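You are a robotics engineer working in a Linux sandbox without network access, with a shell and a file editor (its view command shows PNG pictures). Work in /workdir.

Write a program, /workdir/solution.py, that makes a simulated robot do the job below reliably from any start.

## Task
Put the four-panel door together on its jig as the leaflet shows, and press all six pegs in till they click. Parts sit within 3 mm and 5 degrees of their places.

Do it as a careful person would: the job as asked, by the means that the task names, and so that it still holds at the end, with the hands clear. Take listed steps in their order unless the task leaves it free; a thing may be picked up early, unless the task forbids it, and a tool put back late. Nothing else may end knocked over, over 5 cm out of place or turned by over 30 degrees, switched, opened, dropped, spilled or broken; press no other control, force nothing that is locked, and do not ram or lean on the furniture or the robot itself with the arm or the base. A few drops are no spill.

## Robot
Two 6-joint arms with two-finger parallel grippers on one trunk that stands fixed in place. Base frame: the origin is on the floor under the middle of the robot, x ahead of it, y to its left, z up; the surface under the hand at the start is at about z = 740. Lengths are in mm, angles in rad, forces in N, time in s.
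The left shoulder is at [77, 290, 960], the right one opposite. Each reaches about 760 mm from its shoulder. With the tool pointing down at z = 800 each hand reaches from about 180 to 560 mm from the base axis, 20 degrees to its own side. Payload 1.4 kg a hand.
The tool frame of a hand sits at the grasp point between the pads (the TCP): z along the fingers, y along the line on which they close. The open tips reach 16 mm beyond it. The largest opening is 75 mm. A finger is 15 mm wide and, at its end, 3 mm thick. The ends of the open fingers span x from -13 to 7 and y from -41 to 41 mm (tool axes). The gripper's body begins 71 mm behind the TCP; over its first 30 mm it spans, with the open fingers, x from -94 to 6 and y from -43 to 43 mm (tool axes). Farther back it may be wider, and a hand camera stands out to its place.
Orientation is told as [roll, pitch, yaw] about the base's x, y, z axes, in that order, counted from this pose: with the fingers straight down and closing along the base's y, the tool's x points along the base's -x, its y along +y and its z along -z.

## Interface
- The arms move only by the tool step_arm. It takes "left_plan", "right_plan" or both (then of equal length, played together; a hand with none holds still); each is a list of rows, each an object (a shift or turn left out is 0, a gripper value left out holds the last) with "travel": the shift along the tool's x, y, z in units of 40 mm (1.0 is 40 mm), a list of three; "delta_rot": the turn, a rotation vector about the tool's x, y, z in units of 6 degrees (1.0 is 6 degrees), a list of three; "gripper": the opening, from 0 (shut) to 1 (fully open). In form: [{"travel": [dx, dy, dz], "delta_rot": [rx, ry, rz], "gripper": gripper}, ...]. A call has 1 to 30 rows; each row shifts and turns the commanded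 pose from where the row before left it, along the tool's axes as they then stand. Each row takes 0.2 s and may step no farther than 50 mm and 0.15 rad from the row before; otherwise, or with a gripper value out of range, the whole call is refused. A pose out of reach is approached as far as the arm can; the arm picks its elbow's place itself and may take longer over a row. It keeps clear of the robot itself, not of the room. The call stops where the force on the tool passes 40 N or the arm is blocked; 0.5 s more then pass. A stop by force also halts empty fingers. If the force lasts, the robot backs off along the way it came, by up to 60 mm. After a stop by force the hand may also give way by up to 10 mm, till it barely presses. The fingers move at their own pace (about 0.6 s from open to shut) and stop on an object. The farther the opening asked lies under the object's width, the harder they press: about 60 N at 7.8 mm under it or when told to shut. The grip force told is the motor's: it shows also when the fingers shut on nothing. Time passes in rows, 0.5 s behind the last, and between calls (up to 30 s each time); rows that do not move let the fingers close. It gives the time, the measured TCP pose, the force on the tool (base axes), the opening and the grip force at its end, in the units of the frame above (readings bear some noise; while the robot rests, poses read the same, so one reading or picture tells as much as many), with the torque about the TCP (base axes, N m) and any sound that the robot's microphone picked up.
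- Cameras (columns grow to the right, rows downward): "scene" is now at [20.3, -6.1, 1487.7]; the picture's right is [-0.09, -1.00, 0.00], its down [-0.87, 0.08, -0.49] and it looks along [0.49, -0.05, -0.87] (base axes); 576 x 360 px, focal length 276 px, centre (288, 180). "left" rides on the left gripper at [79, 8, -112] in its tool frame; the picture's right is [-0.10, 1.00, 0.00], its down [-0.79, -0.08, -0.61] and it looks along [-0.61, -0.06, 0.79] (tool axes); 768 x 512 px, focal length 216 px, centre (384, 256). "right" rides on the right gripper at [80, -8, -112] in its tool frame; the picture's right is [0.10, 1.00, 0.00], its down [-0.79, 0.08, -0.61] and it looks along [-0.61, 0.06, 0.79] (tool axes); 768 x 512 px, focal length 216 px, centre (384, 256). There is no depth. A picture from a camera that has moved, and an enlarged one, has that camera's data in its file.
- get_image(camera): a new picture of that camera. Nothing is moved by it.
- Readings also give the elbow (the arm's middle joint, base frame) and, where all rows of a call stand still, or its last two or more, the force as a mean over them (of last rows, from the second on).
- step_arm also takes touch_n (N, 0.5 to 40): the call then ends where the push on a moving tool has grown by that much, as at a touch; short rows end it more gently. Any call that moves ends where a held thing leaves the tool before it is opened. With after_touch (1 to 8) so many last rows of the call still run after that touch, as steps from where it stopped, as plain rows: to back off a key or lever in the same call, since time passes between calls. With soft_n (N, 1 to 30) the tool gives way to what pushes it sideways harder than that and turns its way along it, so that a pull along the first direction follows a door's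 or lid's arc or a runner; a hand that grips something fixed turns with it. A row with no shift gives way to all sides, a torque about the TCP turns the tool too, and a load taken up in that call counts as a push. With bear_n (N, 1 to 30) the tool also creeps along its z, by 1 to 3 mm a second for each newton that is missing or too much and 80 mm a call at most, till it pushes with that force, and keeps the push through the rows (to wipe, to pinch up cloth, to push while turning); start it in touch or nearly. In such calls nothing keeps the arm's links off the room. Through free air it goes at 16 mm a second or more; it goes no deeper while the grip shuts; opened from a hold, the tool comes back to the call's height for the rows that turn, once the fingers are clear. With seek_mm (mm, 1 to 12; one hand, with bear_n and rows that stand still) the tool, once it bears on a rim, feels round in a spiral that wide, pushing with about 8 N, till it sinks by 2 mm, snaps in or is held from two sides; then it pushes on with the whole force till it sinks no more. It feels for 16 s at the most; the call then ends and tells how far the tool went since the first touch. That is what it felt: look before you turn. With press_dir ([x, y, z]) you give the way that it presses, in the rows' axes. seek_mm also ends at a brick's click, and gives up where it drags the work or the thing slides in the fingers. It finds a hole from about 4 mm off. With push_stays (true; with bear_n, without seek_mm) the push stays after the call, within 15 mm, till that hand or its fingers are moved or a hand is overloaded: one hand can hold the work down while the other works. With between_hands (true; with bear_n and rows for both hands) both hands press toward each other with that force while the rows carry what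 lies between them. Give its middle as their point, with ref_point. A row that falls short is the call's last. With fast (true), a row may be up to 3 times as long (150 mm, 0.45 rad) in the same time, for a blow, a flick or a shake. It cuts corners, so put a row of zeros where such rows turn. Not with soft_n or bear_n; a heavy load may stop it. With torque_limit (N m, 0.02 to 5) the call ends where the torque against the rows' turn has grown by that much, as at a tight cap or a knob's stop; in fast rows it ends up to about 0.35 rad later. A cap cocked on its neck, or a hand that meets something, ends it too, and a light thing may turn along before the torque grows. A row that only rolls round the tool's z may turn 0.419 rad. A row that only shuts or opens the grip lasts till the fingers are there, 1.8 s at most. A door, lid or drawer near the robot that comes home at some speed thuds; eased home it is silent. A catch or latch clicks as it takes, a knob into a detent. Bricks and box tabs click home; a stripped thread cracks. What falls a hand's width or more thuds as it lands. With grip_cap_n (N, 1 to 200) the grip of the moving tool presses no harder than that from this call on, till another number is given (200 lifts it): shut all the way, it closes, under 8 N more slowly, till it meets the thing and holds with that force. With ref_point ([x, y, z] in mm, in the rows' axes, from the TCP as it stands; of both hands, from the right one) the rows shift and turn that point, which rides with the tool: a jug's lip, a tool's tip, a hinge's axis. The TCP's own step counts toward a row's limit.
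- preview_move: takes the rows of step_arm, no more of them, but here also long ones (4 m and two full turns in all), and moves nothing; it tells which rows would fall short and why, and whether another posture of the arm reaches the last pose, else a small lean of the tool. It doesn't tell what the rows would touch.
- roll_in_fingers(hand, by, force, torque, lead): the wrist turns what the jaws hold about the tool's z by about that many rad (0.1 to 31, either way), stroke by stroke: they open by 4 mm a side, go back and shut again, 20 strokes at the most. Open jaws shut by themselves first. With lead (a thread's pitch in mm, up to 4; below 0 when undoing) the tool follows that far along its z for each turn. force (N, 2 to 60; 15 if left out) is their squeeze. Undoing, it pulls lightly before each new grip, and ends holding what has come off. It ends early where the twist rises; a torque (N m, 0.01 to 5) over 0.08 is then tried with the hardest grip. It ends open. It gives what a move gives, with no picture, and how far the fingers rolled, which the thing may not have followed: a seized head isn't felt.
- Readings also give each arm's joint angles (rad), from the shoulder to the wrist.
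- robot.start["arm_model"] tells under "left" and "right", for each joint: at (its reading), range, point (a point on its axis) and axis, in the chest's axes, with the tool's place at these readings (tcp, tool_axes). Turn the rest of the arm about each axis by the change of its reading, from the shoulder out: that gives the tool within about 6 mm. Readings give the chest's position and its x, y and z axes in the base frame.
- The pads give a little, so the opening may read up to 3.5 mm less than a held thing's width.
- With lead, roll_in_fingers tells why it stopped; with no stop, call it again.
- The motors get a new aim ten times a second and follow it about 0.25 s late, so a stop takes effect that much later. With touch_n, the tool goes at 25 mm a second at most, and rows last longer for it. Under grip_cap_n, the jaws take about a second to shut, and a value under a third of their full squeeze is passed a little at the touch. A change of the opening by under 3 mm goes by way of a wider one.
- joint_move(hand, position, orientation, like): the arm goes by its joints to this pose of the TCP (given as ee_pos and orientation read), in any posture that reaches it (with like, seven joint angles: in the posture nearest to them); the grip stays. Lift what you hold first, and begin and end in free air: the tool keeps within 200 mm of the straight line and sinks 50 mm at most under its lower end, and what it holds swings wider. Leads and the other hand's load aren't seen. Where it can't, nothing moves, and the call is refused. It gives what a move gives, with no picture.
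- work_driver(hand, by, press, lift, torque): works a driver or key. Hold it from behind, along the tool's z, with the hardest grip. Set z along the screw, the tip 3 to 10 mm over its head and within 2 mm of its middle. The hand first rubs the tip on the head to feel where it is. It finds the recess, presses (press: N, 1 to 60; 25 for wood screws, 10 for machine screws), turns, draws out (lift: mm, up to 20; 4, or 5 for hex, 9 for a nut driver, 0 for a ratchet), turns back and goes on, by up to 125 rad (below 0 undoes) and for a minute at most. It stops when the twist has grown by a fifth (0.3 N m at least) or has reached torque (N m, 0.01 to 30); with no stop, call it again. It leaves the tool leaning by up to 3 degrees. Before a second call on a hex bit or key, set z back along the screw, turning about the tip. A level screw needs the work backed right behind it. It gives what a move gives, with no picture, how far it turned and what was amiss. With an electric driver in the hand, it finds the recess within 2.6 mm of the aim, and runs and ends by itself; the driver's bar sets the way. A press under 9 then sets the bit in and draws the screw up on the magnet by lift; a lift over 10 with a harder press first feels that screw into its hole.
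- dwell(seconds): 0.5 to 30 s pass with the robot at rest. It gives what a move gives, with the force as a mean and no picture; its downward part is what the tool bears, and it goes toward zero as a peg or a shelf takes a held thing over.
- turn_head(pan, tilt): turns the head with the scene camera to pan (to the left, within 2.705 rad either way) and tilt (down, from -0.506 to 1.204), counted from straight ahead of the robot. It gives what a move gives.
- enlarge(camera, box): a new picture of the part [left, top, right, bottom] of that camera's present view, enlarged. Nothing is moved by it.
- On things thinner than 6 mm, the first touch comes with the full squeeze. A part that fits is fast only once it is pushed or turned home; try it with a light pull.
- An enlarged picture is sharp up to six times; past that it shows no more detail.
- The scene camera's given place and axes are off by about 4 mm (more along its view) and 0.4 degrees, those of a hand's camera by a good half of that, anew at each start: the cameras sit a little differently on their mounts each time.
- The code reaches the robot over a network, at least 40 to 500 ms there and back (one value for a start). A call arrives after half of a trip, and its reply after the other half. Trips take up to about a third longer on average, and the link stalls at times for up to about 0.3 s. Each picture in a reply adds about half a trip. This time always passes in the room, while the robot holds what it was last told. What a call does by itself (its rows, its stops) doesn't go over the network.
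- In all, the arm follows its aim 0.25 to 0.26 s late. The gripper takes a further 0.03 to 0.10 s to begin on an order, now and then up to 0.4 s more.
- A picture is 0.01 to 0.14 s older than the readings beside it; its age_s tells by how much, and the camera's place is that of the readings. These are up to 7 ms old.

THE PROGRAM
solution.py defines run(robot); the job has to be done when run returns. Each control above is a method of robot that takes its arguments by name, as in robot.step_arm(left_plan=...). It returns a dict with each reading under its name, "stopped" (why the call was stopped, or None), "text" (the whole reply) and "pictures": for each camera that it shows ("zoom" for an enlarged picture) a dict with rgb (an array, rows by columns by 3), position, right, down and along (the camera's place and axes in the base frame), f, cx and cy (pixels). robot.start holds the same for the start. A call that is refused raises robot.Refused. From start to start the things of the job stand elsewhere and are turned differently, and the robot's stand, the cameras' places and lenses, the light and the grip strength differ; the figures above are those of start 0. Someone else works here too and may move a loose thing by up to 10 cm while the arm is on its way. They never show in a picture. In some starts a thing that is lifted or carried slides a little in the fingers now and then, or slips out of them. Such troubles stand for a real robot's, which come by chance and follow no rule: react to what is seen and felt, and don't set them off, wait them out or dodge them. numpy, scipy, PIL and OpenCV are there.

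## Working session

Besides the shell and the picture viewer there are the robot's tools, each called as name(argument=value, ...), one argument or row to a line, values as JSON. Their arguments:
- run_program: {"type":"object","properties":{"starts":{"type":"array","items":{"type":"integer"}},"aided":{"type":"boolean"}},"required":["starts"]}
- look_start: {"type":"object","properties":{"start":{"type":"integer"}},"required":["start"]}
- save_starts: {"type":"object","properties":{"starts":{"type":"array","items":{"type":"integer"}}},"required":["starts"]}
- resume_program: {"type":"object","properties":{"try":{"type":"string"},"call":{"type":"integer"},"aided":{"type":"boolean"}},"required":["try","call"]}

Start 0 reads:
time_s: 0.0
left_ee_pos: [308.9, 135.8, 958.7]
left_orientation: [0.002, -0.019, -0.002]
left_wrist_force: [0.4, 0.0, 1.5]
left_moment: [0.0, -0.02, -0.01]
left_gripper_width: 75.0
left_grip_force: 0.1
left_joint angles: [0.517, 0.23, 0.0, 1.648, 1.248, 1.581, 0.515]
left_elbow: [132.3, 259.2, 1214.0]
right_ee_pos: [251.6, -473.7, 958.2]
right_orientation: [0.009, 0.016, -0.002]
right_wrist_force: [0.1, 0.2, 0.9]
right_moment: [-0.01, 0.02, 0.0]
right_gripper_width: 74.9
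right_grip_force: 0.1
right_joint angles: [-0.634, 0.098, 0.0, 1.812, 1.248, 1.573, -0.632]
right_elbow: [95.5, -327.3, 1223.4]
chest position: [0.2, 0.0, 959.9]
chest axes: [[1.0, -0.0004, 0.0], [0.0004, 1.0, 0.0], [0.0, 0.0, 1.0]]
head pan, tilt: [-0.093, 1.059]
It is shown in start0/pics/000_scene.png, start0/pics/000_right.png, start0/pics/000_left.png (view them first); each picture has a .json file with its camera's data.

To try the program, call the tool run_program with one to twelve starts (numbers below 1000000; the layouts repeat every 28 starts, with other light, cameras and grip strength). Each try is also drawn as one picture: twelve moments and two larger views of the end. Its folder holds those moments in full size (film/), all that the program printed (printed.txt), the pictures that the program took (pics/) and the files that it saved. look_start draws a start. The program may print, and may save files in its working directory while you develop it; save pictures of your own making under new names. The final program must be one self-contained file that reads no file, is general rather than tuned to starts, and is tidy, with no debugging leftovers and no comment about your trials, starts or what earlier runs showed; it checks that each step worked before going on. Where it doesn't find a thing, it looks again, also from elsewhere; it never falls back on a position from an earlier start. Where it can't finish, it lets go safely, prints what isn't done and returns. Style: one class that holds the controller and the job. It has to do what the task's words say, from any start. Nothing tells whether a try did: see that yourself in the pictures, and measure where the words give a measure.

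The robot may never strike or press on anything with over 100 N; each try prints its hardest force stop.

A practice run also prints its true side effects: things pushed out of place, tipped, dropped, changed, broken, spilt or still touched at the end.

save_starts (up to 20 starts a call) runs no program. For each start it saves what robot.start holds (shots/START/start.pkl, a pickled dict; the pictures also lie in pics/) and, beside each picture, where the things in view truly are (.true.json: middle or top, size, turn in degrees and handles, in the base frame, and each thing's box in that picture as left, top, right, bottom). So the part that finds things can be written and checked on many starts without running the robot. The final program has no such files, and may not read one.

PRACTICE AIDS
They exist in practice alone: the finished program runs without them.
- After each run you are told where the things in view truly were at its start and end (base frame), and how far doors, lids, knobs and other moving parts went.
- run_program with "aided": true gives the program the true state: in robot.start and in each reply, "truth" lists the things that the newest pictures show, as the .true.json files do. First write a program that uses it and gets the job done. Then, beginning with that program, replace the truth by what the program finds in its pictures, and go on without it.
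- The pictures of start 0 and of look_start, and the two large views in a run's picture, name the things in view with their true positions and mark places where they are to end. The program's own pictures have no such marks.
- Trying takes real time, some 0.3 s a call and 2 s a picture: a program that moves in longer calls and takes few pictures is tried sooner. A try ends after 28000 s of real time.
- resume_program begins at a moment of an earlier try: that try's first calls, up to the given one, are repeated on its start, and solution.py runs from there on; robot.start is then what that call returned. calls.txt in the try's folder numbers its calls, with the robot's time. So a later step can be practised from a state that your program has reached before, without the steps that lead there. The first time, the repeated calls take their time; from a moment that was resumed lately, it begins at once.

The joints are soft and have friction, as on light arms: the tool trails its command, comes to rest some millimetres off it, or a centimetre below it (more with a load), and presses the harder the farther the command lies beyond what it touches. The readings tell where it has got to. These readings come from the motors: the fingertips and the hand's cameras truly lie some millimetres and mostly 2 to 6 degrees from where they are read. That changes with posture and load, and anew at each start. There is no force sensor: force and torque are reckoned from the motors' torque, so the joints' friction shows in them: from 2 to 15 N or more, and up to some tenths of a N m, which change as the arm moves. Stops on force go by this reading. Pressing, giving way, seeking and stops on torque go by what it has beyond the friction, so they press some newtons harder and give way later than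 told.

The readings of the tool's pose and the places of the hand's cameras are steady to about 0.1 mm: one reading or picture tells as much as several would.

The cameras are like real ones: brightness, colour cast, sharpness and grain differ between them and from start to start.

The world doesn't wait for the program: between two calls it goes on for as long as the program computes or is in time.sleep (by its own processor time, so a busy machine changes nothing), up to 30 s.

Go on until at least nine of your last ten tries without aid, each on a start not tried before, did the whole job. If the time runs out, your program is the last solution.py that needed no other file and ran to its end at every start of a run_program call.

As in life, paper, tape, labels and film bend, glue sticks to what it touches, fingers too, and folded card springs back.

```bash
cd /workdir; ls -laR . | head -60; nproc; free -g; python3 -c "import cv2, scipy, numpy; print(cv2.__version__, scipy.__version__, numpy.__version__)"; python3 --version
```

```text
.:
total 16
drwxr-xr-x  4 agent agent 4096 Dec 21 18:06 .
drwxr-xr-x 22 root  root  4096 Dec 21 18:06 ..
drwxr-xr-x  2 agent agent 4096 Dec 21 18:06 pics
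drwxr-xr-x  3 agent agent 4096 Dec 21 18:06 start0

./pics:
total 8
drwxr-xr-x 2 agent agent 4096 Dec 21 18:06 .
drwxr-xr-x 4 agent agent 4096 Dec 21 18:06 ..

./start0:
total 12
drwxr-xr-x 3 agent agent 4096 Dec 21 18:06 .
drwxr-xr-x 4 agent agent 4096 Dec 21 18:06 ..
drwxr-xr-x 2 agent agent 4096 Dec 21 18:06 pics

./start0/pics:
total 1236
drwxr-xr-x 2 agent agent   4096 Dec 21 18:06 .
drwxr-xr-x 3 agent agent   4096 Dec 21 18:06 ..
-rw-r--r-- 1 agent agent    194 Jan  1  1970 000_left.json
-rw-r--r-- 1 agent agent 504421 Jan  1  1970 000_left.png
-rw-r--r-- 1 agent agent    196 Jan  1  1970 000_right.json
-rw-r--r-- 1 agent agent 439072 Jan  1  1970 000_right.png
-rw-r--r-- 1 agent agent    195 Jan  1  1970 000_scene.json
-rw-r--r-- 1 agent agent 294035 Jan  1  1970 000_scene.png
2
               total        used        free      shared  buff/cache   available
Mem:               3           0           3           0           0           3
Swap:              0           0           0
4.12.0 1.16.1 2.3.5
Python 3.13.15
```

View /workdir/start0/pics/000_scene.png

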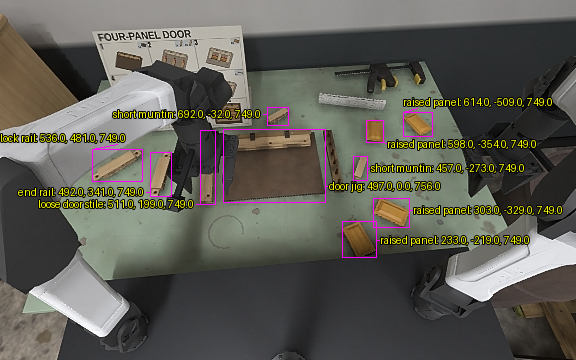

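View /workdir/start0/pics/000_right.png

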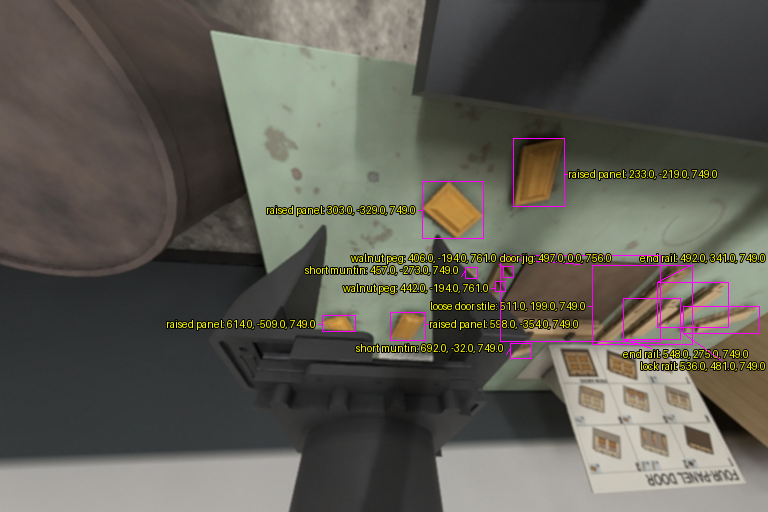

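View /workdir/start0/pics/000_left.png

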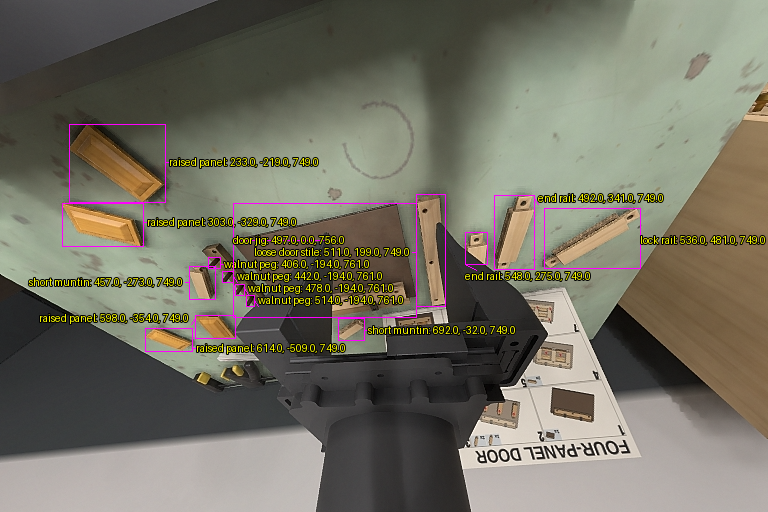

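save_starts(
  starts=[0,1,2,3,4,5,6,7,8,9,10,11,12,13],
)

```text
shots/0: start.pkl, pics/000_scene.true.json, pics/000_right.true.json, pics/000_left.true.json
shots/1: start.pkl, pics/000_scene.true.json, pics/000_right.true.json, pics/000_left.true.json
shots/2: start.pkl, pics/000_scene.true.json, pics/000_right.true.json, pics/000_left.true.json
shots/3: start.pkl, pics/000_scene.true.json, pics/000_right.true.json, pics/000_left.true.json
shots/4: start.pkl, pics/000_scene.true.json, pics/000_right.true.json, pics/000_left.true.json
shots/5: start.pkl, pics/000_scene.true.json, pics/000_right.true.json, pics/000_left.true.json
shots/6: start.pkl, pics/000_scene.true.json, pics/000_right.true.json, pics/000_left.true.json
shots/7: start.pkl, pics/000_scene.true.json, pics/000_right.true.json, pics/000_left.true.json
shots/8: start.pkl, pics/000_scene.true.json, pics/000_right.true.json, pics/000_left.true.json
shots/9: start.pkl, pics/000_scene.true.json, pics/000_right.true.json, pics/000_left.true.json
shots/10: start.pkl, pics/000_scene.true.json, pics/000_right.true.json, pics/000_left.true.json
shots/11: start.pkl, pics/000_scene.true.json, pics/000_right.true.json, pics/000_left.true.json
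shots/12: start.pkl, pics/000_scene.true.json, pics/000_right.true.json, pics/000_left.true.json
shots/13: start.pkl, pics/000_scene.true.json, pics/000_right.true.json, pics/000_left.true.json
```

```bash
cd /workdir; cat start0/pics/*.json; ls -R shots | head -40
```

```text
{"position": [226.6, 142.6, 1069.7], "right": [0.099, 0.9951, 0.0046], "down": [0.7754, -0.08, 0.6265], "along": [0.6237, -0.0585, -0.7794], "f": 215.5, "cx": 384.0, "cy": 256.0, "age_s": 0.109}{"position": [173.9, -482.7, 1071.3], "right": [-0.0949, 0.9954, 0.0102], "down": [0.7967, 0.0698, 0.6003], "along": [0.5969, 0.0651, -0.7996], "f": 215.5, "cx": 384.0, "cy": 256.0, "age_s": 0.09}{"position": [20.3, -6.1, 1487.7], "right": [-0.0925, -0.9957, 0.0], "down": [-0.8681, 0.0807, -0.4899], "along": [0.4878, -0.0453, -0.8718], "f": 275.8, "cx": 288.0, "cy": 180.0, "age_s": 0.094}shots:
0
1
10
11
12
13
2
3
4
5
6
7
8
9

shots/0:
pics
start.pkl

shots/0/pics:
000_left.json
000_left.png
000_left.true.json
000_right.json
000_right.png
000_right.true.json
000_scene.json
000_scene.png
000_scene.true.json

shots/1:
pics
start.pkl

shots/1/pics:
000_left.json
000_left.png
000_left.true.json
000_right.json
```

```bash
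cd /workdir; cat shots/0/pics/000_scene.true.json; echo; cat shots/0/pics/000_left.true.json; python3 -c "
import pickle
d=pickle.load(open('shots/0/start.pkl','rb'))
for k,v in d.items():
    if k=='pictures':
        for c,p in v.items(): print(c,{a:(b if a!='rgb' else b.shape) for a,b in p.items()})
    else: print(k,':',v)
"
```

```text
{"time_s": 0.0, "things": [{"name": "end rail", "centre": [548.0, 275.0, 749.0], "size": [34.0, 154.0, 18.0], "yaw": -92.0, "tilt": 0, "foot_top_z": [740.0, 758.0]}, {"name": "lock rail", "centre": [536.0, 481.0, 749.0], "size": [34.0, 154.0, 18.0], "yaw": 36.0, "tilt": 0, "foot_top_z": [740.0, 758.0], "box": [92, 149, 142, 181]}, {"name": "end rail", "centre": [492.0, 341.0, 749.0], "size": [34.0, 154.0, 18.0], "yaw": -97.0, "tilt": 0, "foot_top_z": [740.0, 758.0], "box": [150, 152, 171, 196]}, {"name": "short muntin", "centre": [692.0, -32.0, 749.0], "size": [89.0, 22.0, 18.0], "yaw": 122.0, "tilt": 0, "foot_top_z": [740.0, 758.0], "box": [267, 107, 288, 125]}, {"name": "raised panel", "centre": [233.0, -219.0, 749.0], "size": [89.0, 55.0, 18.0], "yaw": 17.0, "tilt": 0, "foot_top_z": [740.0, 758.0], "box": [342, 221, 376, 257]}, {"name": "raised panel", "centre": [598.0, -354.0, 749.0], "size": [89.0, 55.0, 18.0], "yaw": -12.0, "tilt": 0, "foot_top_z": [740.0, 758.0], "box": [366, 120, 383, 142]}, {"name": "short muntin", "centre": [457.0, -273.0, 749.0], "size": [89.0, 22.0, 18.0], "yaw": -28.0, "tilt": 0, "foot_top_z": [740.0, 758.0], "box": [353, 156, 367, 180]}, {"name": "raised panel", "centre": [303.0, -329.0, 749.0], "size": [89.0, 55.0, 18.0], "yaw": 56.0, "tilt": 0, "foot_top_z": [740.0, 758.0], "box": [373, 198, 409, 227]}, {"name": "raised panel", "centre": [614.0, -509.0, 749.0], "size": [89.0, 55.0, 18.0], "yaw": 23.0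, "tilt": 0, "foot_top_z": [740.0, 758.0], "box": [403, 112, 432, 136]}, {"name": "loose door stile", "centre": [511.0, 199.0, 749.0], "size": [258.0, 34.0, 18.0], "yaw": 180.0, "tilt": 0, "foot_top_z": [740.0, 758.0], "box": [200, 130, 215, 204]}, {"name": "walnut peg", "centre": [406.0, -194.0, 761.0], "size": [8.0, 8.0, 34.0], "yaw": -90.0, "tilt": 0, "foot_top_z": [744.0, 778.0]}, {"name": "walnut peg", "centre": [442.0, -194.0, 761.0], "size": [8.0, 8.0, 34.0], "yaw": -90.0, "tilt": 0, "foot_top_z": [744.0, 778.0]}, {"name": "walnut peg", "centre": [478.0, -194.0, 761.0], "size": [8.0, 8.0, 34.0], "yaw": -90.0, "tilt": 0, "foot_top_z": [744.0, 778.0]}, {"name": "walnut peg", "centre": [514.0, -194.0, 761.0], "size": [8.0, 8.0, 34.0], "yaw": -90.0, "tilt": 0, "foot_top_z": [744.0, 778.0]}, {"name": "door jig", "centre": [497.0, 0.0, 756.0], "size": [300.0, 229.0, 33.0], "yaw": -90.0, "tilt": 0, "foot_top_z": [740.0, 773.0], "box": [223, 129, 325, 202]}]}
{"time_s": 0.0, "things": [{"name": "end rail", "centre": [548.0, 275.0, 749.0], "size": [34.0, 154.0, 18.0], "yaw": -92.0, "tilt": 0, "foot_top_z": [740.0, 758.0], "box": [465, 232, 487, 264]}, {"name": "lock rail", "centre": [536.0, 481.0, 749.0], "size": [34.0, 154.0, 18.0], "yaw": 36.0, "tilt": 0, "foot_top_z": [740.0, 758.0], "box": [544, 208, 640, 268]}, {"name": "end rail", "centre": [492.0, 341.0, 749.0], "size": [34.0, 154.0, 18.0], "yaw": -97.0, "tilt": 0, "foot_top_z": [740.0, 758.0], "box": [494, 195, 534, 269]}, {"name": "short muntin", "centre": [692.0, -32.0, 749.0], "size": [89.0, 22.0, 18.0], "yaw": 122.0, "tilt": 0, "foot_top_z": [740.0, 758.0], "box": [338, 318, 364, 340]}, {"name": "raised panel", "centre": [233.0, -219.0, 749.0], "size": [89.0, 55.0, 18.0], "yaw": 17.0, "tilt": 0, "foot_top_z": [740.0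, 758.0], "box": [69, 124, 165, 202]}, {"name": "raised panel", "centre": [598.0, -354.0, 749.0], "size": [89.0, 55.0, 18.0], "yaw": -12.0, "tilt": 0, "foot_top_z": [740.0, 758.0], "box": [195, 315, 235, 338]}, {"name": "short muntin", "centre": [457.0, -273.0, 749.0], "size": [89.0, 22.0, 18.0], "yaw": -28.0, "tilt": 0, "foot_top_z": [740.0, 758.0], "box": [189, 266, 215, 299]}, {"name": "raised panel", "centre": [303.0, -329.0, 749.0], "size": [89.0, 55.0, 18.0], "yaw": 56.0, "tilt": 0, "foot_top_z": [740.0, 758.0], "box": [62, 203, 143, 246]}, {"name": "raised panel", "centre": [614.0, -509.0, 749.0], "size": [89.0, 55.0, 18.0], "yaw": 23.0, "tilt": 0, "foot_top_z": [740.0, 758.0], "box": [145, 328, 192, 351]}, {"name": "loose door stile", "centre": [511.0, 199.0, 749.0], "size": [258.0, 34.0, 18.0], "yaw": 180.0, "tilt": 0, "foot_top_z": [740.0, 758.0], "box": [416, 194, 445, 306]}, {"name": "walnut peg", "centre": [406.0, -194.0, 761.0], "size": [8.0, 8.0, 34.0], "yaw": -90.0, "tilt": 0, "foot_top_z": [744.0, 778.0], "box": [208, 257, 220, 268]}, {"name": "walnut peg", "centre": [442.0, -194.0, 761.0], "size": [8.0, 8.0, 34.0], "yaw": -90.0, "tilt": 0, "foot_top_z": [744.0, 778.0], "box": [222, 271, 233, 282]}, {"name": "walnut peg", "centre": [478.0, -194.0, 761.0], "size": [8.0, 8.0, 34.0], "yaw": -90.0, "tilt": 0, "foot_top_z": [744.0, 778.0], "box": [235, 284, 244, 295]}, {"name": "walnut peg", "centre": [514.0, -194.0, 761.0], "size": [8.0, 8.0, 34.0], "yaw": -90.0, "tilt": 0, "foot_top_z": [744.0, 778.0], "box": [246, 295, 254, 306]}, {"name": "door jig", "centre": [497.0, 0.0, 756.0], "size": [300.0, 229.0, 33.0], "yaw": -90.0, "tilt": 0, "foot_top_z": [740.0, 773.0], "box": [233, 203, 416, 317]}]}stopped : None
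text : time_s: 0.0
left_ee_pos: [308.9, 135.8, 958.7]
left_orientation: [0.002, -0.019, -0.002]
left_wrist_force: [0.4, 0.0, 1.5]
left_moment: [0.0, -0.02, -0.01]
left_gripper_width: 75.0
left_grip_force: 0.1
left_joint angles: [0.517, 0.23, 0.0, 1.648, 1.248, 1.581, 0.515]
left_elbow: [132.3, 259.2, 1214.0]
right_ee_pos: [251.6, -473.7, 958.2]
right_orientation: [0.009, 0.016, -0.002]
right_wrist_force: [0.1, 0.2, 0.9]
right_moment: [-0.01, 0.02, 0.0]
right_gripper_width: 74.9
right_grip_force: 0.1
right_joint angles: [-0.634, 0.098, 0.0, 1.812, 1.248, 1.573, -0.632]
right_elbow: [95.5, -327.3, 1223.4]
chest position: [0.2, 0.0, 959.9]
chest axes: [[1.0, -0.0004, 0.0], [0.0004, 1.0, 0.0], [0.0, 0.0, 1.0]]
head pan, tilt: [-0.093, 1.059]
time_s : 0.0
left_ee_pos : [308.9, 135.8, 958.7]
left_orientation : [0.002, -0.019, -0.002]
left_wrist_force : [0.4, 0.0, 1.5]
left_moment : [0.0, -0.02, -0.01]
left_gripper_width : 75.0
left_grip_force : 0.1
left_joint angles : [0.517, 0.23, 0.0, 1.648, 1.248, 1.581, 0.515]
left_elbow : [132.3, 259.2, 1214.0]
right_ee_pos : [251.6, -473.7, 958.2]
right_orientation : [0.009, 0.016, -0.002]
right_wrist_force : [0.1, 0.2, 0.9]
right_moment : [-0.01, 0.02, 0.0]
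right_gripper_width : 74.9
right_grip_force : 0.1
right_joint angles : [-0.634, 0.098, 0.0, 1.812, 1.248, 1.573, -0.632]
right_elbow : [95.5, -327.3, 1223.4]
chest position : [0.2, 0.0, 959.9]
chest axes : [[1.0, -0.0004, 0.0], [0.0004, 1.0, 0.0], [0.0, 0.0, 1.0]]
head pan, tilt : [-0.093, 1.059]
scene {'position': array([  20.3,   -6.1, 1487.7]), 'right': array([-0.0925, -0.9957,  0.    ]), 'down': array([-0.8681,  0.0807, -0.4899]), 'along': array([ 0.4878, -0.0453, -0.8718]), 'f': 275.8, 'cx': 288.0, 'cy': 180.0, 'age_s': 0.094, 'rgb': (360, 576, 3)}
right {'position': array([ 173.9, -482.7, 1071.3]), 'right': array([-0.0949,  0.9954,  0.0102]), 'down': array([0.7967, 0.0698, 0.6003]), 'along': array([ 0.5969,  0.0651, -0.7996]), 'f': 215.5, 'cx': 384.0, 'cy': 256.0, 'age_s': 0.09, 'rgb': (512, 768, 3)}
left {'position': array([ 226.6,  142.6, 1069.7]), 'right': array([0.099 , 0.9951, 0.0046]), 'down': array([ 0.7754, -0.08  ,  0.6265]), 'along': array([ 0.6237, -0.0585, -0.7794]), 'f': 215.5, 'cx': 384.0, 'cy': 256.0, 'age_s': 0.109, 'rgb': (512, 768, 3)}
arm_model : {'left': {'at': [0.51662, 0.23056, 0.0, 1.64811, 1.24721, 1.58214, 0.51574], 'range': [[-2.58309, 3.01942], [-1.53589, 2.05949], [0.0, 0.0], [0.03491, 3.05433], [-1.53589, 1.53589], [0.03491, 3.10669], [-2.05949, 2.05949]], 'point': [[60.0, 300.0, -40.9], [77.4, 290.1, 0.0], [77.4, 290.1, 0.0], [129.8, 260.3, 257.0], [348.7, 136.0, 239.9], [384.0, 115.9, 166.6], [350.4, 135.5, 130.7]], 'axis': [[0.0, 0.0, -1.0], [0.494, 0.8695, 0.0], [0.0, 0.0, 0.0], [0.494, 0.8695, 0.0], [0.494, 0.8695, 0.0], [0.8694, -0.4939, 0.0157], [-0.0192, -0.0021, 0.9998]], 'slides': [False, False, False, False, False, False, False], 'tcp': [308.9, 135.8, -1.2], 'tool_axes': [[-0.9998, 0.0009, -0.0192], [0.0009, 1.0, 0.0021], [0.0192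, 0.0021, -0.9998]]}, 'right': {'at': [-0.63303, 0.09774, 0.0, 1.81218, 1.24861, 1.57324, -0.63111], 'range': [[-2.58309, 3.01942], [-1.53589, 2.05949], [0.0, 0.0], [0.03491, 3.05433], [-1.53589, 1.53589], [0.03491, 3.10669], [-2.05949, 2.05949]], 'point': [[60.0, -300.0, -40.9], [76.1, -311.8, 0.0], [76.1, -311.8, 0.0], [96.9, -327.0, 262.7], [299.3, -475.5, 237.8], [330.1, -498.2, 163.2], [297.7, -474.5, 128.5]], 'axis': [[0.0, 0.0, 1.0], [0.5916, 0.8062, 0.0], [0.0, 0.0, 0.0], [0.5916, 0.8062, 0.0], [0.5916, 0.8062, 0.0], [-0.8061, 0.5915, 0.0169], [-0.015, 0.0081, -0.9999]], 'slides': [False, False, False, False, False, False, False], 'tcp': [251.8, -473.4, -1.8], 'tool_axes': [[-0.9999, 0.0018, 0.015], [0.002, 1.0, 0.0081], [-0.015, 0.0081, -0.9999]]}}
```

save_starts(
  starts=[14,15,16,17,18,19,20,21,22,23,24,25,26,27],
)

```text
shots/14: start.pkl, pics/000_scene.true.json, pics/000_right.true.json, pics/000_left.true.json
shots/15: start.pkl, pics/000_scene.true.json, pics/000_right.true.json, pics/000_left.true.json
shots/16: start.pkl, pics/000_scene.true.json, pics/000_right.true.json, pics/000_left.true.json
shots/17: start.pkl, pics/000_scene.true.json, pics/000_right.true.json, pics/000_left.true.json
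shots/18: start.pkl, pics/000_scene.true.json, pics/000_right.true.json, pics/000_left.true.json
shots/19: start.pkl, pics/000_scene.true.json, pics/000_right.true.json, pics/000_left.true.json
shots/20: start.pkl, pics/000_scene.true.json, pics/000_right.true.json, pics/000_left.true.json
shots/21: start.pkl, pics/000_scene.true.json, pics/000_right.true.json, pics/000_left.true.json
shots/22: start.pkl, pics/000_scene.true.json, pics/000_right.true.json, pics/000_left.true.json
shots/23: start.pkl, pics/000_scene.true.json, pics/000_right.true.json, pics/000_left.true.json
shots/24: start.pkl, pics/000_scene.true.json, pics/000_right.true.json, pics/000_left.true.json
shots/25: start.pkl, pics/000_scene.true.json, pics/000_right.true.json, pics/000_left.true.json
shots/26: start.pkl, pics/000_scene.true.json, pics/000_right.true.json, pics/000_left.true.json
shots/27: start.pkl, pics/000_scene.true.json, pics/000_right.true.json, pics/000_left.true.json
```

```bash
cd /workdir; mkdir -p tmp; cat > tools.py <<'E'
import numpy as np, cv2, json, glob, os
def montage(paths, cols, out, scale=1.0, labels=None):
    ims=[cv2.imread(p) if isinstance(p,str) else p for p in paths]
    ims=[cv2.resize(i,None,fx=scale,fy=scale,interpolation=cv2.INTER_AREA if scale<1 else cv2.INTER_CUBIC) for i in ims]
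    h=max(i.shape[0] for i in ims); w=max(i.shape[1] for i in ims)
    rows=(len(ims)+cols-1)//cols
    M=np.zeros((rows*h,cols*w,3),np.uint8)
    for k,i in enumerate(ims):
        r,c=divmod(k,cols); M[r*h:r*h+i.shape[0],c*w:c*w+i.shape[1]]=i
        if labels: cv2.putText(M,str(labels[k]),(c*w+4,r*h+16),0,0.55,(0,255,255),2)
    cv2.imwrite(out,M)
E
python3 -c "
from tools import *
montage([f'shots/{i}/pics/000_scene.png' for i in range(12)],3,'tmp/m1.png',1,list(range(12)))
montage([f'shots/{i}/pics/000_scene.png' for i in range(12,28)],4,'tmp/m2.png',.8,list(range(12,28)))
"
cat > solution.py <<'E'
def run(robot):
    r=robot.turn_head(pan=0.35, tilt=0.75)
    r=robot.get_image(camera="scene")
    print(r["text"])
    r=robot.enlarge(camera="right", box=[540,330,760,500])
    print(r["text"])
    r=robot.step_arm(left_plan=[{"travel":[0.3,1.0,0]}]*7)
    print(r["text"])
    print(r.keys(), r["pictures"].keys())
    r=robot.get_image(camera="scene")
    r=robot.enlarge(camera="scene", box=[190,90,400,250])
E
```

```text
(no output)
```

View /workdir/tmp/m1.png

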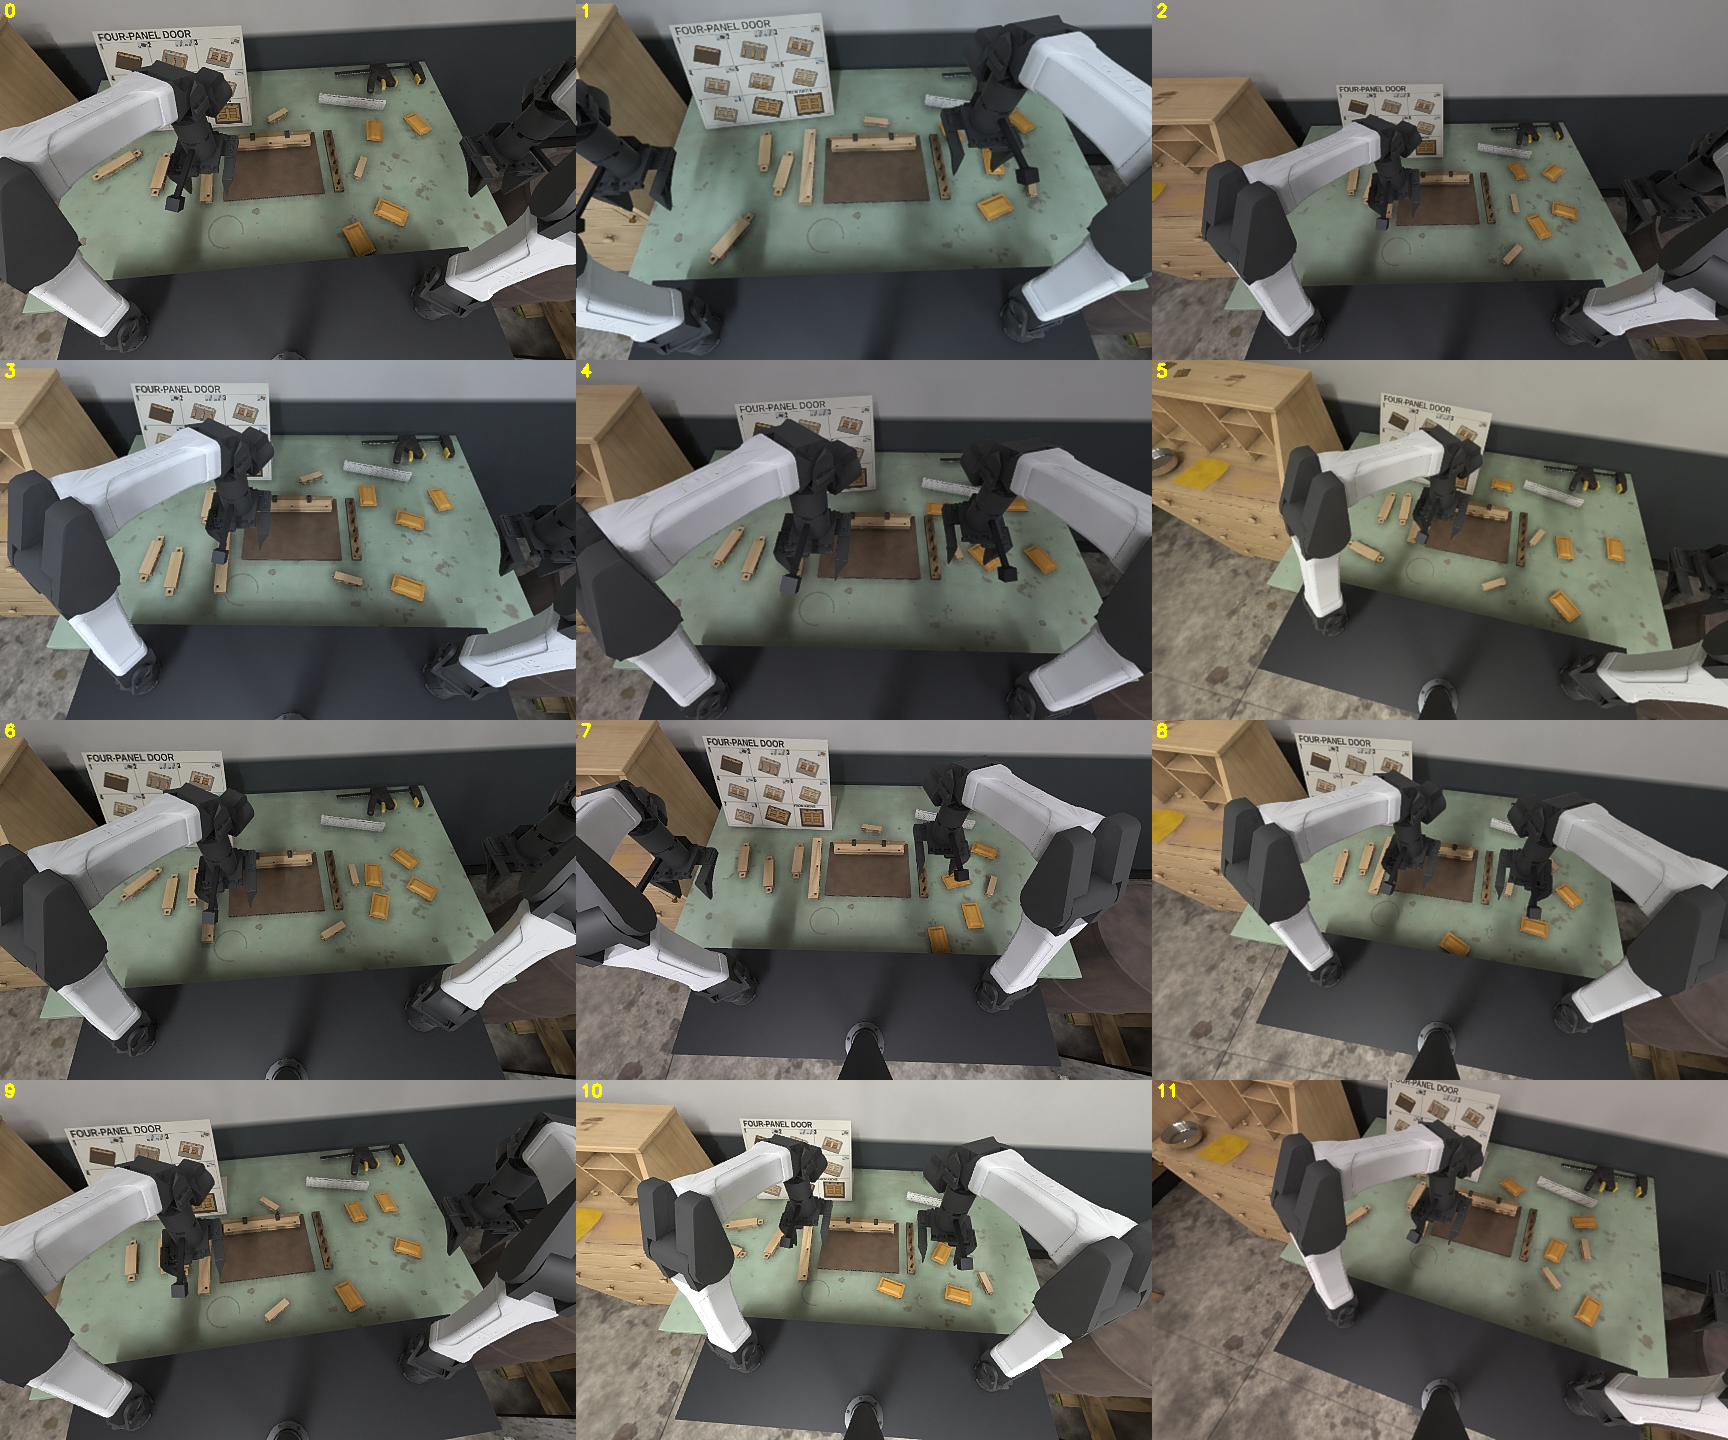

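View /workdir/tmp/m2.png

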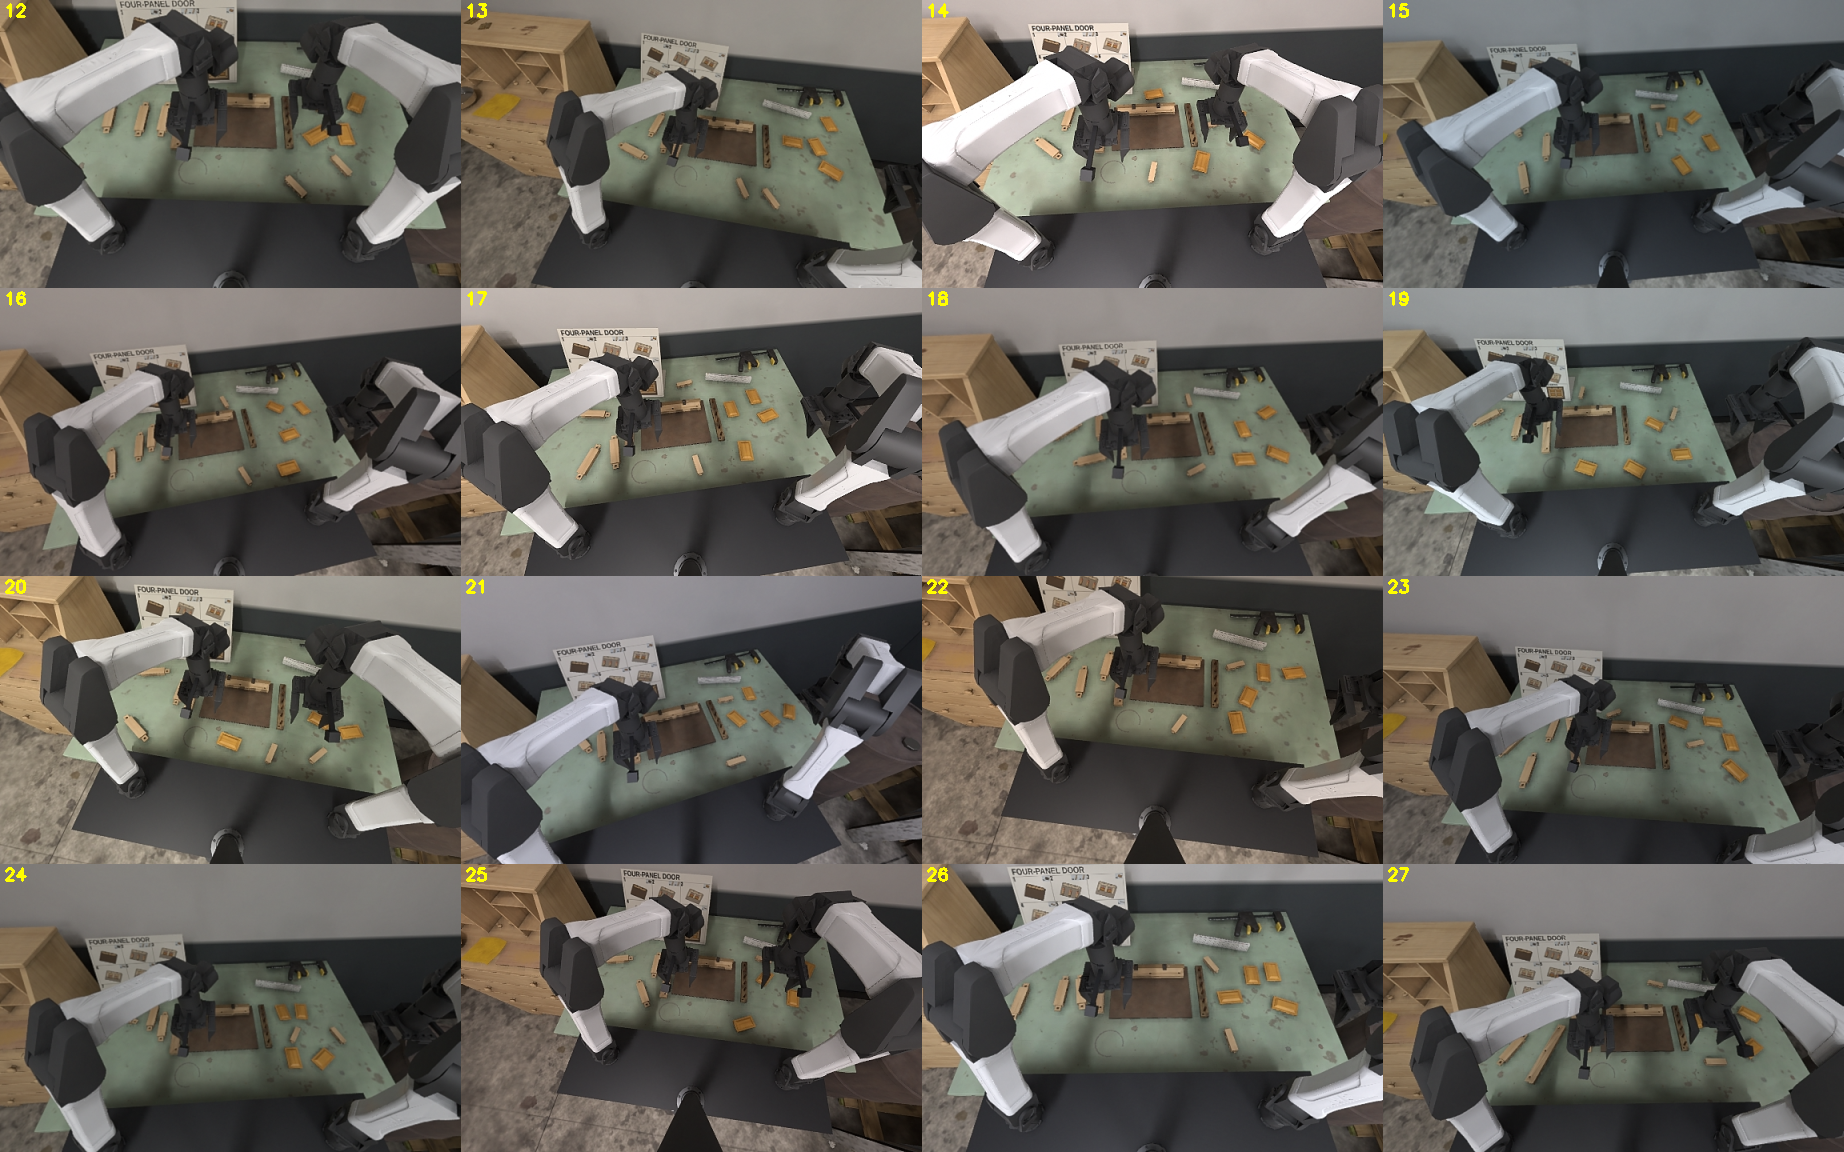

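run_program(
  starts=[0],
  aided=true,
)

```text
start 0: the program ran to its end; ended at 4 s after 6 calls; force stops 0; side effects: none; picture: runs/003_start0/film.png
truly, at the start (base frame, mm): end rail middle [548.0, 275.0, 749.0], turned -92.0 degrees; lock rail middle [536.0, 481.0, 749.0], turned 36.0 degrees; end rail middle [492.0, 341.0, 749.0], turned -97.0 degrees; short muntin middle [692.0, -32.0, 749.0], turned 122.0 degrees; raised panel middle [233.0, -219.0, 749.0], turned 17.0 degrees; raised panel middle [598.0, -354.0, 749.0], turned -12.0 degrees; short muntin middle [457.0, -273.0, 749.0], turned -28.0 degrees; raised panel middle [303.0, -329.0, 749.0], turned 56.0 degrees; raised panel middle [614.0, -509.0, 749.0], turned 23.0 degrees; loose door stile middle [511.0, 199.0, 749.0], turned 180.0 degrees; walnut peg middle [406.0, -194.0, 761.0], turned -90.0 degrees; walnut peg middle [442.0, -194.0, 761.0], turned -90.0 degrees; walnut peg middle [478.0, -194.0, 761.0], turned -90.0 degrees; walnut peg middle [514.0, -194.0, 761.0], turned -90.0 degrees; door jig middle [497.0, 0.0, 756.0], turned -90.0 degrees
truly, at the end (base frame, mm): end rail middle [548.0, 275.0, 749.0], turned -92.0 degrees; lock rail middle [536.0, 481.0, 749.0], turned 36.0 degrees; end rail middle [492.0, 341.0, 749.0], turned -97.0 degrees; short muntin middle [692.0, -32.0, 749.0], turned 122.0 degrees; raised panel middle [233.0, -219.0, 749.0], turned 17.0 degrees; raised panel middle [598.0, -354.0, 749.0], turned -12.0 degrees; short muntin middle [457.0, -273.0, 749.0], turned -28.0 degrees; raised panel middle [303.0, -329.0, 749.0], turned 56.0 degrees; raised panel middle [614.0, -509.0, 749.0], turned 23.0 degrees; loose door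 stile middle [511.0, 199.0, 749.0], turned 180.0 degrees; walnut peg middle [406.0, -194.0, 761.0], turned -90.0 degrees; walnut peg middle [442.0, -194.0, 761.0], turned -90.0 degrees; walnut peg middle [478.0, -194.0, 761.0], turned -90.0 degrees; walnut peg middle [514.0, -194.0, 761.0], turned -90.0 degrees
taken
3.01 times; it has an f, cx and cy of its own
time_s: 3.7
left_ee_pos: [222.1, 415.7, 959.4]
left_orientation: [0.01, -0.01, 0.003]
left_wrist_force: [-0.3, -0.4, 0.4]
left_moment: [0.06, 0.05, 0.02]
left_gripper_width: 75.0
left_grip_force: 0.1
left_joint angles: [-0.508, -0.145, 0.0, 2.04, 1.232, 1.576, -0.504]
left_elbow: [41.5, 290.7, 1223.8]
right_ee_pos: [251.7, -473.6, 958.2]
right_orientation: [0.009, 0.016, -0.002]
right_wrist_force: [-0.8, -0.7, 0.4]
right_moment: [0.01, -0.02, 0.02]
right_gripper_width: 74.9
right_grip_force: 0.0
right_joint angles: [-0.634, 0.098, 0.0, 1.812, 1.25, 1.573, -0.632]
right_elbow: [95.5, -327.3, 1223.4]
left joints allow a turn about the tool's z of: [1.571, -2.793]
chest position: [0.2, 0.0, 959.9]
chest axes: [[1.0, 0.0, 0.0], [0.0, 1.0, 0.0], [0.0, 0.0, 1.0]]
head pan, tilt: [0.351, 0.749]
dict_keys(['stopped', 'text', 'time_s', 'left_ee_pos', 'left_orientation', 'left_wrist_force', 'left_moment', 'left_gripper_width', 'left_grip_force', 'left_joint angles', 'left_elbow', 'right_ee_pos', 'right_orientation', 'right_wrist_force', 'right_moment', 'right_gripper_width', 'right_grip_force', 'right_joint angles', 'right_elbow', "left joints allow a turn about the tool's z of", 'chest position', 'chest axes', 'head pan, tilt', 'truth', 'pictures']) dict_keys([])
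```

```bash
cd /workdir; ls -R runs/003_start0; cat runs/003_start0/calls.txt; cat runs/003_start0/pics/*zoom*.json
```

```text
runs/003_start0:
calls.txt
film
film.png
pics
printed.txt
solution.py

runs/003_start0/film:
00_0s.png
01_0s.png
02_2s.png
03_2s.png
04_2s.png
05_2s.png
06_4s.png
07_4s.png
08_4s.png
09_4s.png
10_4s.png
11_4s.png

runs/003_start0/pics:
000_left.json
000_left.png
000_right.json
000_right.png
000_scene.json
000_scene.png
002_scene.json
002_scene.png
003_zoom.json
003_zoom.png
005_scene.json
005_scene.png
006_zoom.json
006_zoom.png
1 1.4 s turn_head
2 1.5 s get_image
3 1.7 s enlarge
4 3.7 s step_arm
5 3.8 s get_image
6 3.9 s enlarge
{"position": [174.2, -482.6, 1071.3], "right": [-0.0956, 0.9954, 0.0103], "down": [0.7968, 0.0703, 0.6001], "along": [0.5966, 0.0655, -0.7998], "f": 649.1, "cx": -388.5, "cy": -222.9, "age_s": 0.11}{"position": [32.7, 28.9, 1511.2], "right": [0.3443, -0.9389, 0.0], "down": [-0.6396, -0.2345, -0.732], "along": [0.6873, 0.252, -0.6813], "f": 620.5, "cx": 272.2, "cy": 202.5, "age_s": 0.085}
```

View /workdir/runs/003_start0/film.png

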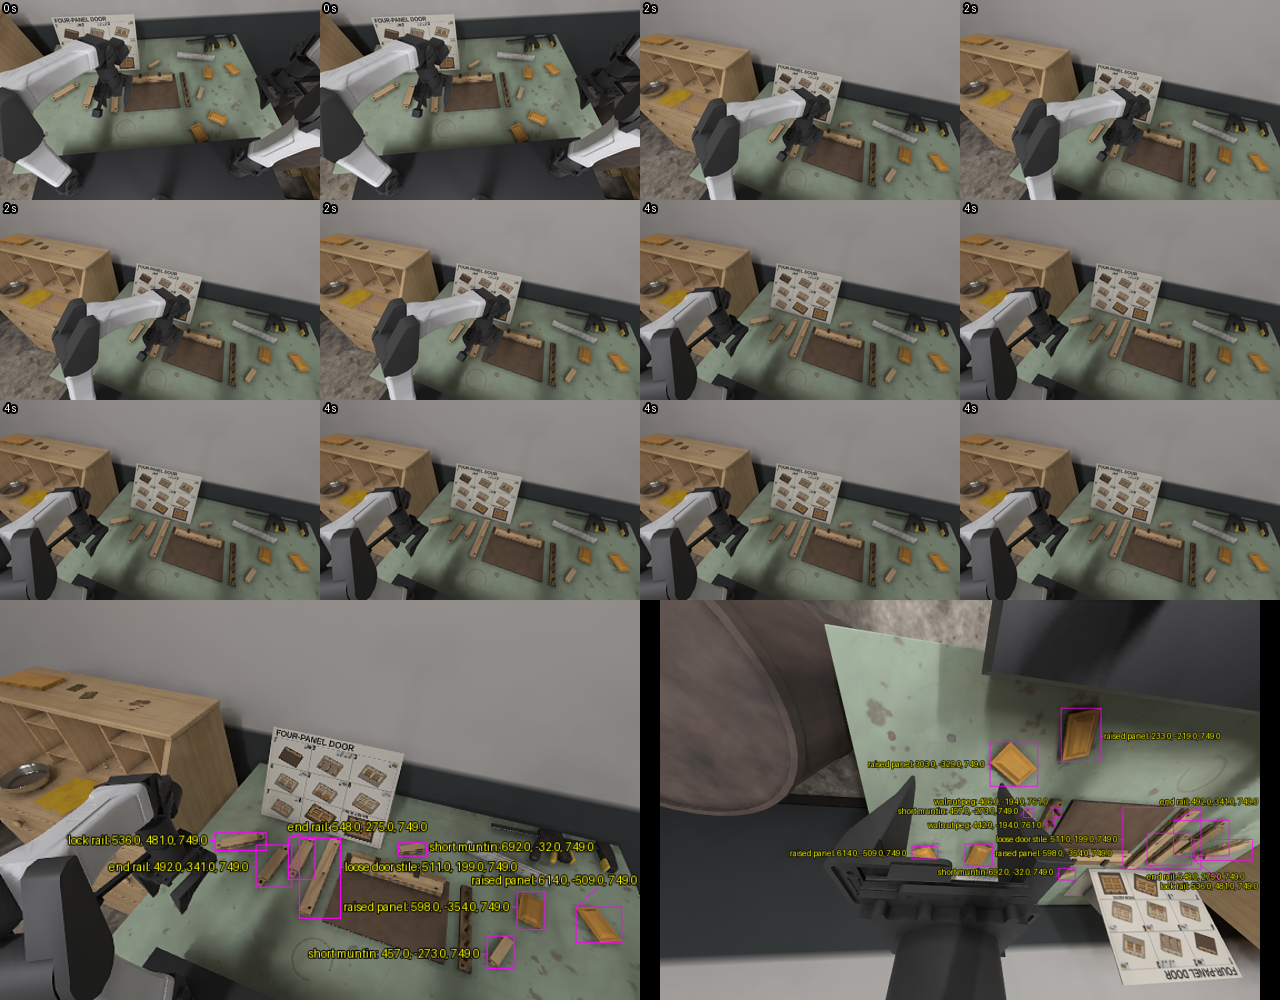

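```bash
cd /workdir; cat > solution.py <<'E'
import numpy as np
def run(robot):
    r=robot.turn_head(pan=0.35, tilt=0.75)
    r=robot.step_arm(left_plan=[{"travel":[0.3,1.0,0]}]*7)
    for b in ([232,110,328,170],[280,120,376,180],[225,150,321,210],[275,165,371,225]):
        r=robot.enlarge(camera="scene", box=b)
        print(r["text"], r["pictures"]["zoom"]["rgb"].shape)
    for b in ([290,215,420,300],[340,225,436,285],[380,260,476,360],[185,195,325,295],[420,240,576,350]):
        r=robot.enlarge(camera="scene", box=b)
        print(r["text"], r["pictures"]["zoom"]["rgb"].shape)
    r=robot.joint_move(hand="left", position=[520,250,960], orientation=[0,-0.8,0])
    print(r["text"])
    r=robot.get_image(camera="left")
    r=robot.get_image(camera="scene")
E
```

```text
(no output)
```

run_program(
  starts=[0],
  aided=true,
)

```text
start 0: the program ran to its end; ended at 6 s after 14 calls; force stops 0; side effects: none; picture: runs/004_start0/film.png
truly, at the start (base frame, mm): end rail middle [548.0, 275.0, 749.0], turned -92.0 degrees; lock rail middle [536.0, 481.0, 749.0], turned 36.0 degrees; end rail middle [492.0, 341.0, 749.0], turned -97.0 degrees; short muntin middle [692.0, -32.0, 749.0], turned 122.0 degrees; raised panel middle [233.0, -219.0, 749.0], turned 17.0 degrees; raised panel middle [598.0, -354.0, 749.0], turned -12.0 degrees; short muntin middle [457.0, -273.0, 749.0], turned -28.0 degrees; raised panel middle [303.0, -329.0, 749.0], turned 56.0 degrees; raised panel middle [614.0, -509.0, 749.0], turned 23.0 degrees; loose door stile middle [511.0, 199.0, 749.0], turned 180.0 degrees; walnut peg middle [406.0, -194.0, 761.0], turned -90.0 degrees; walnut peg middle [442.0, -194.0, 761.0], turned -90.0 degrees;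 walnut peg middle [478.0, -194.0, 761.0], turned -90.0 degrees; walnut peg middle [514.0, -194.0, 761.0], turned -90.0 degrees; door jig middle [497.0, 0.0, 756.0], turned -90.0 degrees
truly, at the end (base frame, mm): end rail middle [548.0, 275.0, 749.0], turned -92.0 degrees; lock rail middle [536.0, 481.0, 749.0], turned 36.0 degrees; end rail middle [492.0, 341.0, 749.0], turned -97.0 degrees; short muntin middle [692.0, -32.0, 749.0], turned 122.0 degrees; raised panel middle [233.0, -219.0, 749.0], turned 17.0 degrees; raised panel middle [598.0, -354.0, 749.0], turned -12.0 degrees; short muntin middle [457.0, -273.0, 749.0], turned -28.0 degrees; raised panel middle [303.0, -329.0, 749.0], turned 56.0 degrees; raised panel middle [614.0, -509.0, 749.0], turned 23.0 degrees; loose door stile middle [511.0, 199.0, 749.0], turned 180.0 degrees; walnut peg middle [406.0, -194.0, 761.0], turned -90.0 degrees; walnut peg middle [442.0, -194.0, 761.0], turned -90.0 degrees; walnut peg middle [478.0, -194.0, 761.0], turned -90.0 degrees; walnut peg middle [514.0, -194.0, 761.0], turned -90.0 degrees; walnut peg middle [550.0, -194.0, 761.0], turned -90.0 degrees; walnut peg middle [586.0, -194.0, 761.0], turned -90.0 degrees
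6.00 times; it has an f, cx and cy of its own (360, 576, 3)
6.00 times; it has an f, cx and cy of its own (360, 576, 3)
6.00 times; it has an f, cx and cy of its own (360, 576, 3)
6.00 times; it has an f, cx and cy of its own (360, 576, 3)
4.23 times; it has an f, cx and cy of its own (360, 576, 3)
6.00 times; it has an f, cx and cy of its own (360, 576, 3)
3.60 times; it has an f, cx and cy of its own (360, 576, 3)
3.60 times; it has an f, cx and cy of its own (360, 576, 3)
3.27 times; it has an f, cx and cy of its own (360, 576, 3)
time_s: 5.8
left_ee_pos: [516.0, 249.0, 961.1]
left_orientation: [-0.002, -0.799, -0.009]
left_wrist_force: [-2.5, -0.1, 0.0]
left_moment: [0.02, 0.03, -0.01]
left_gripper_width: 75.0
left_grip_force: 0.1
left_joint angles: [0.134, 0.199, 0.0, 1.843, 0.302, 1.658, 0.089]
left_elbow: [132.4, 291.8, 1220.0]
right_ee_pos: [251.5, -473.8, 958.2]
right_orientation: [0.009, 0.016, -0.003]
right_wrist_force: [0.3, 0.3, 0.1]
right_moment: [0.04, 0.01, 0.0]
right_gripper_width: 74.9
right_grip_force: 0.0
right_joint angles: [-0.634, 0.098, 0.0, 1.812, 1.25, 1.573, -0.632]
right_elbow: [95.5, -327.3, 1223.4]
chest position: [0.2, -0.1, 959.9]
chest axes: [[1.0, -0.0001, 0.0], [0.0001, 1.0, 0.0], [0.0, 0.0, 1.0]]
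head pan, tilt: [0.353, 0.75]
```

```bash
cd /workdir; ls runs/004_start0/pics/*.png; python3 -c "
from tools import *
p=sorted(glob.glob('runs/004_start0/pics/*zoom.png'))
montage(p[:4],2,'tmp/m1.png',1.6)
montage(p[4:],2,'tmp/m2.png',1.4)
"
```

```text
runs/004_start0/pics/000_left.png
runs/004_start0/pics/000_right.png
runs/004_start0/pics/000_scene.png
runs/004_start0/pics/003_zoom.png
runs/004_start0/pics/004_zoom.png
runs/004_start0/pics/005_zoom.png
runs/004_start0/pics/006_zoom.png
runs/004_start0/pics/007_zoom.png
runs/004_start0/pics/008_zoom.png
runs/004_start0/pics/009_zoom.png
runs/004_start0/pics/010_zoom.png
runs/004_start0/pics/011_zoom.png
runs/004_start0/pics/014_left.png
runs/004_start0/pics/015_scene.png
```

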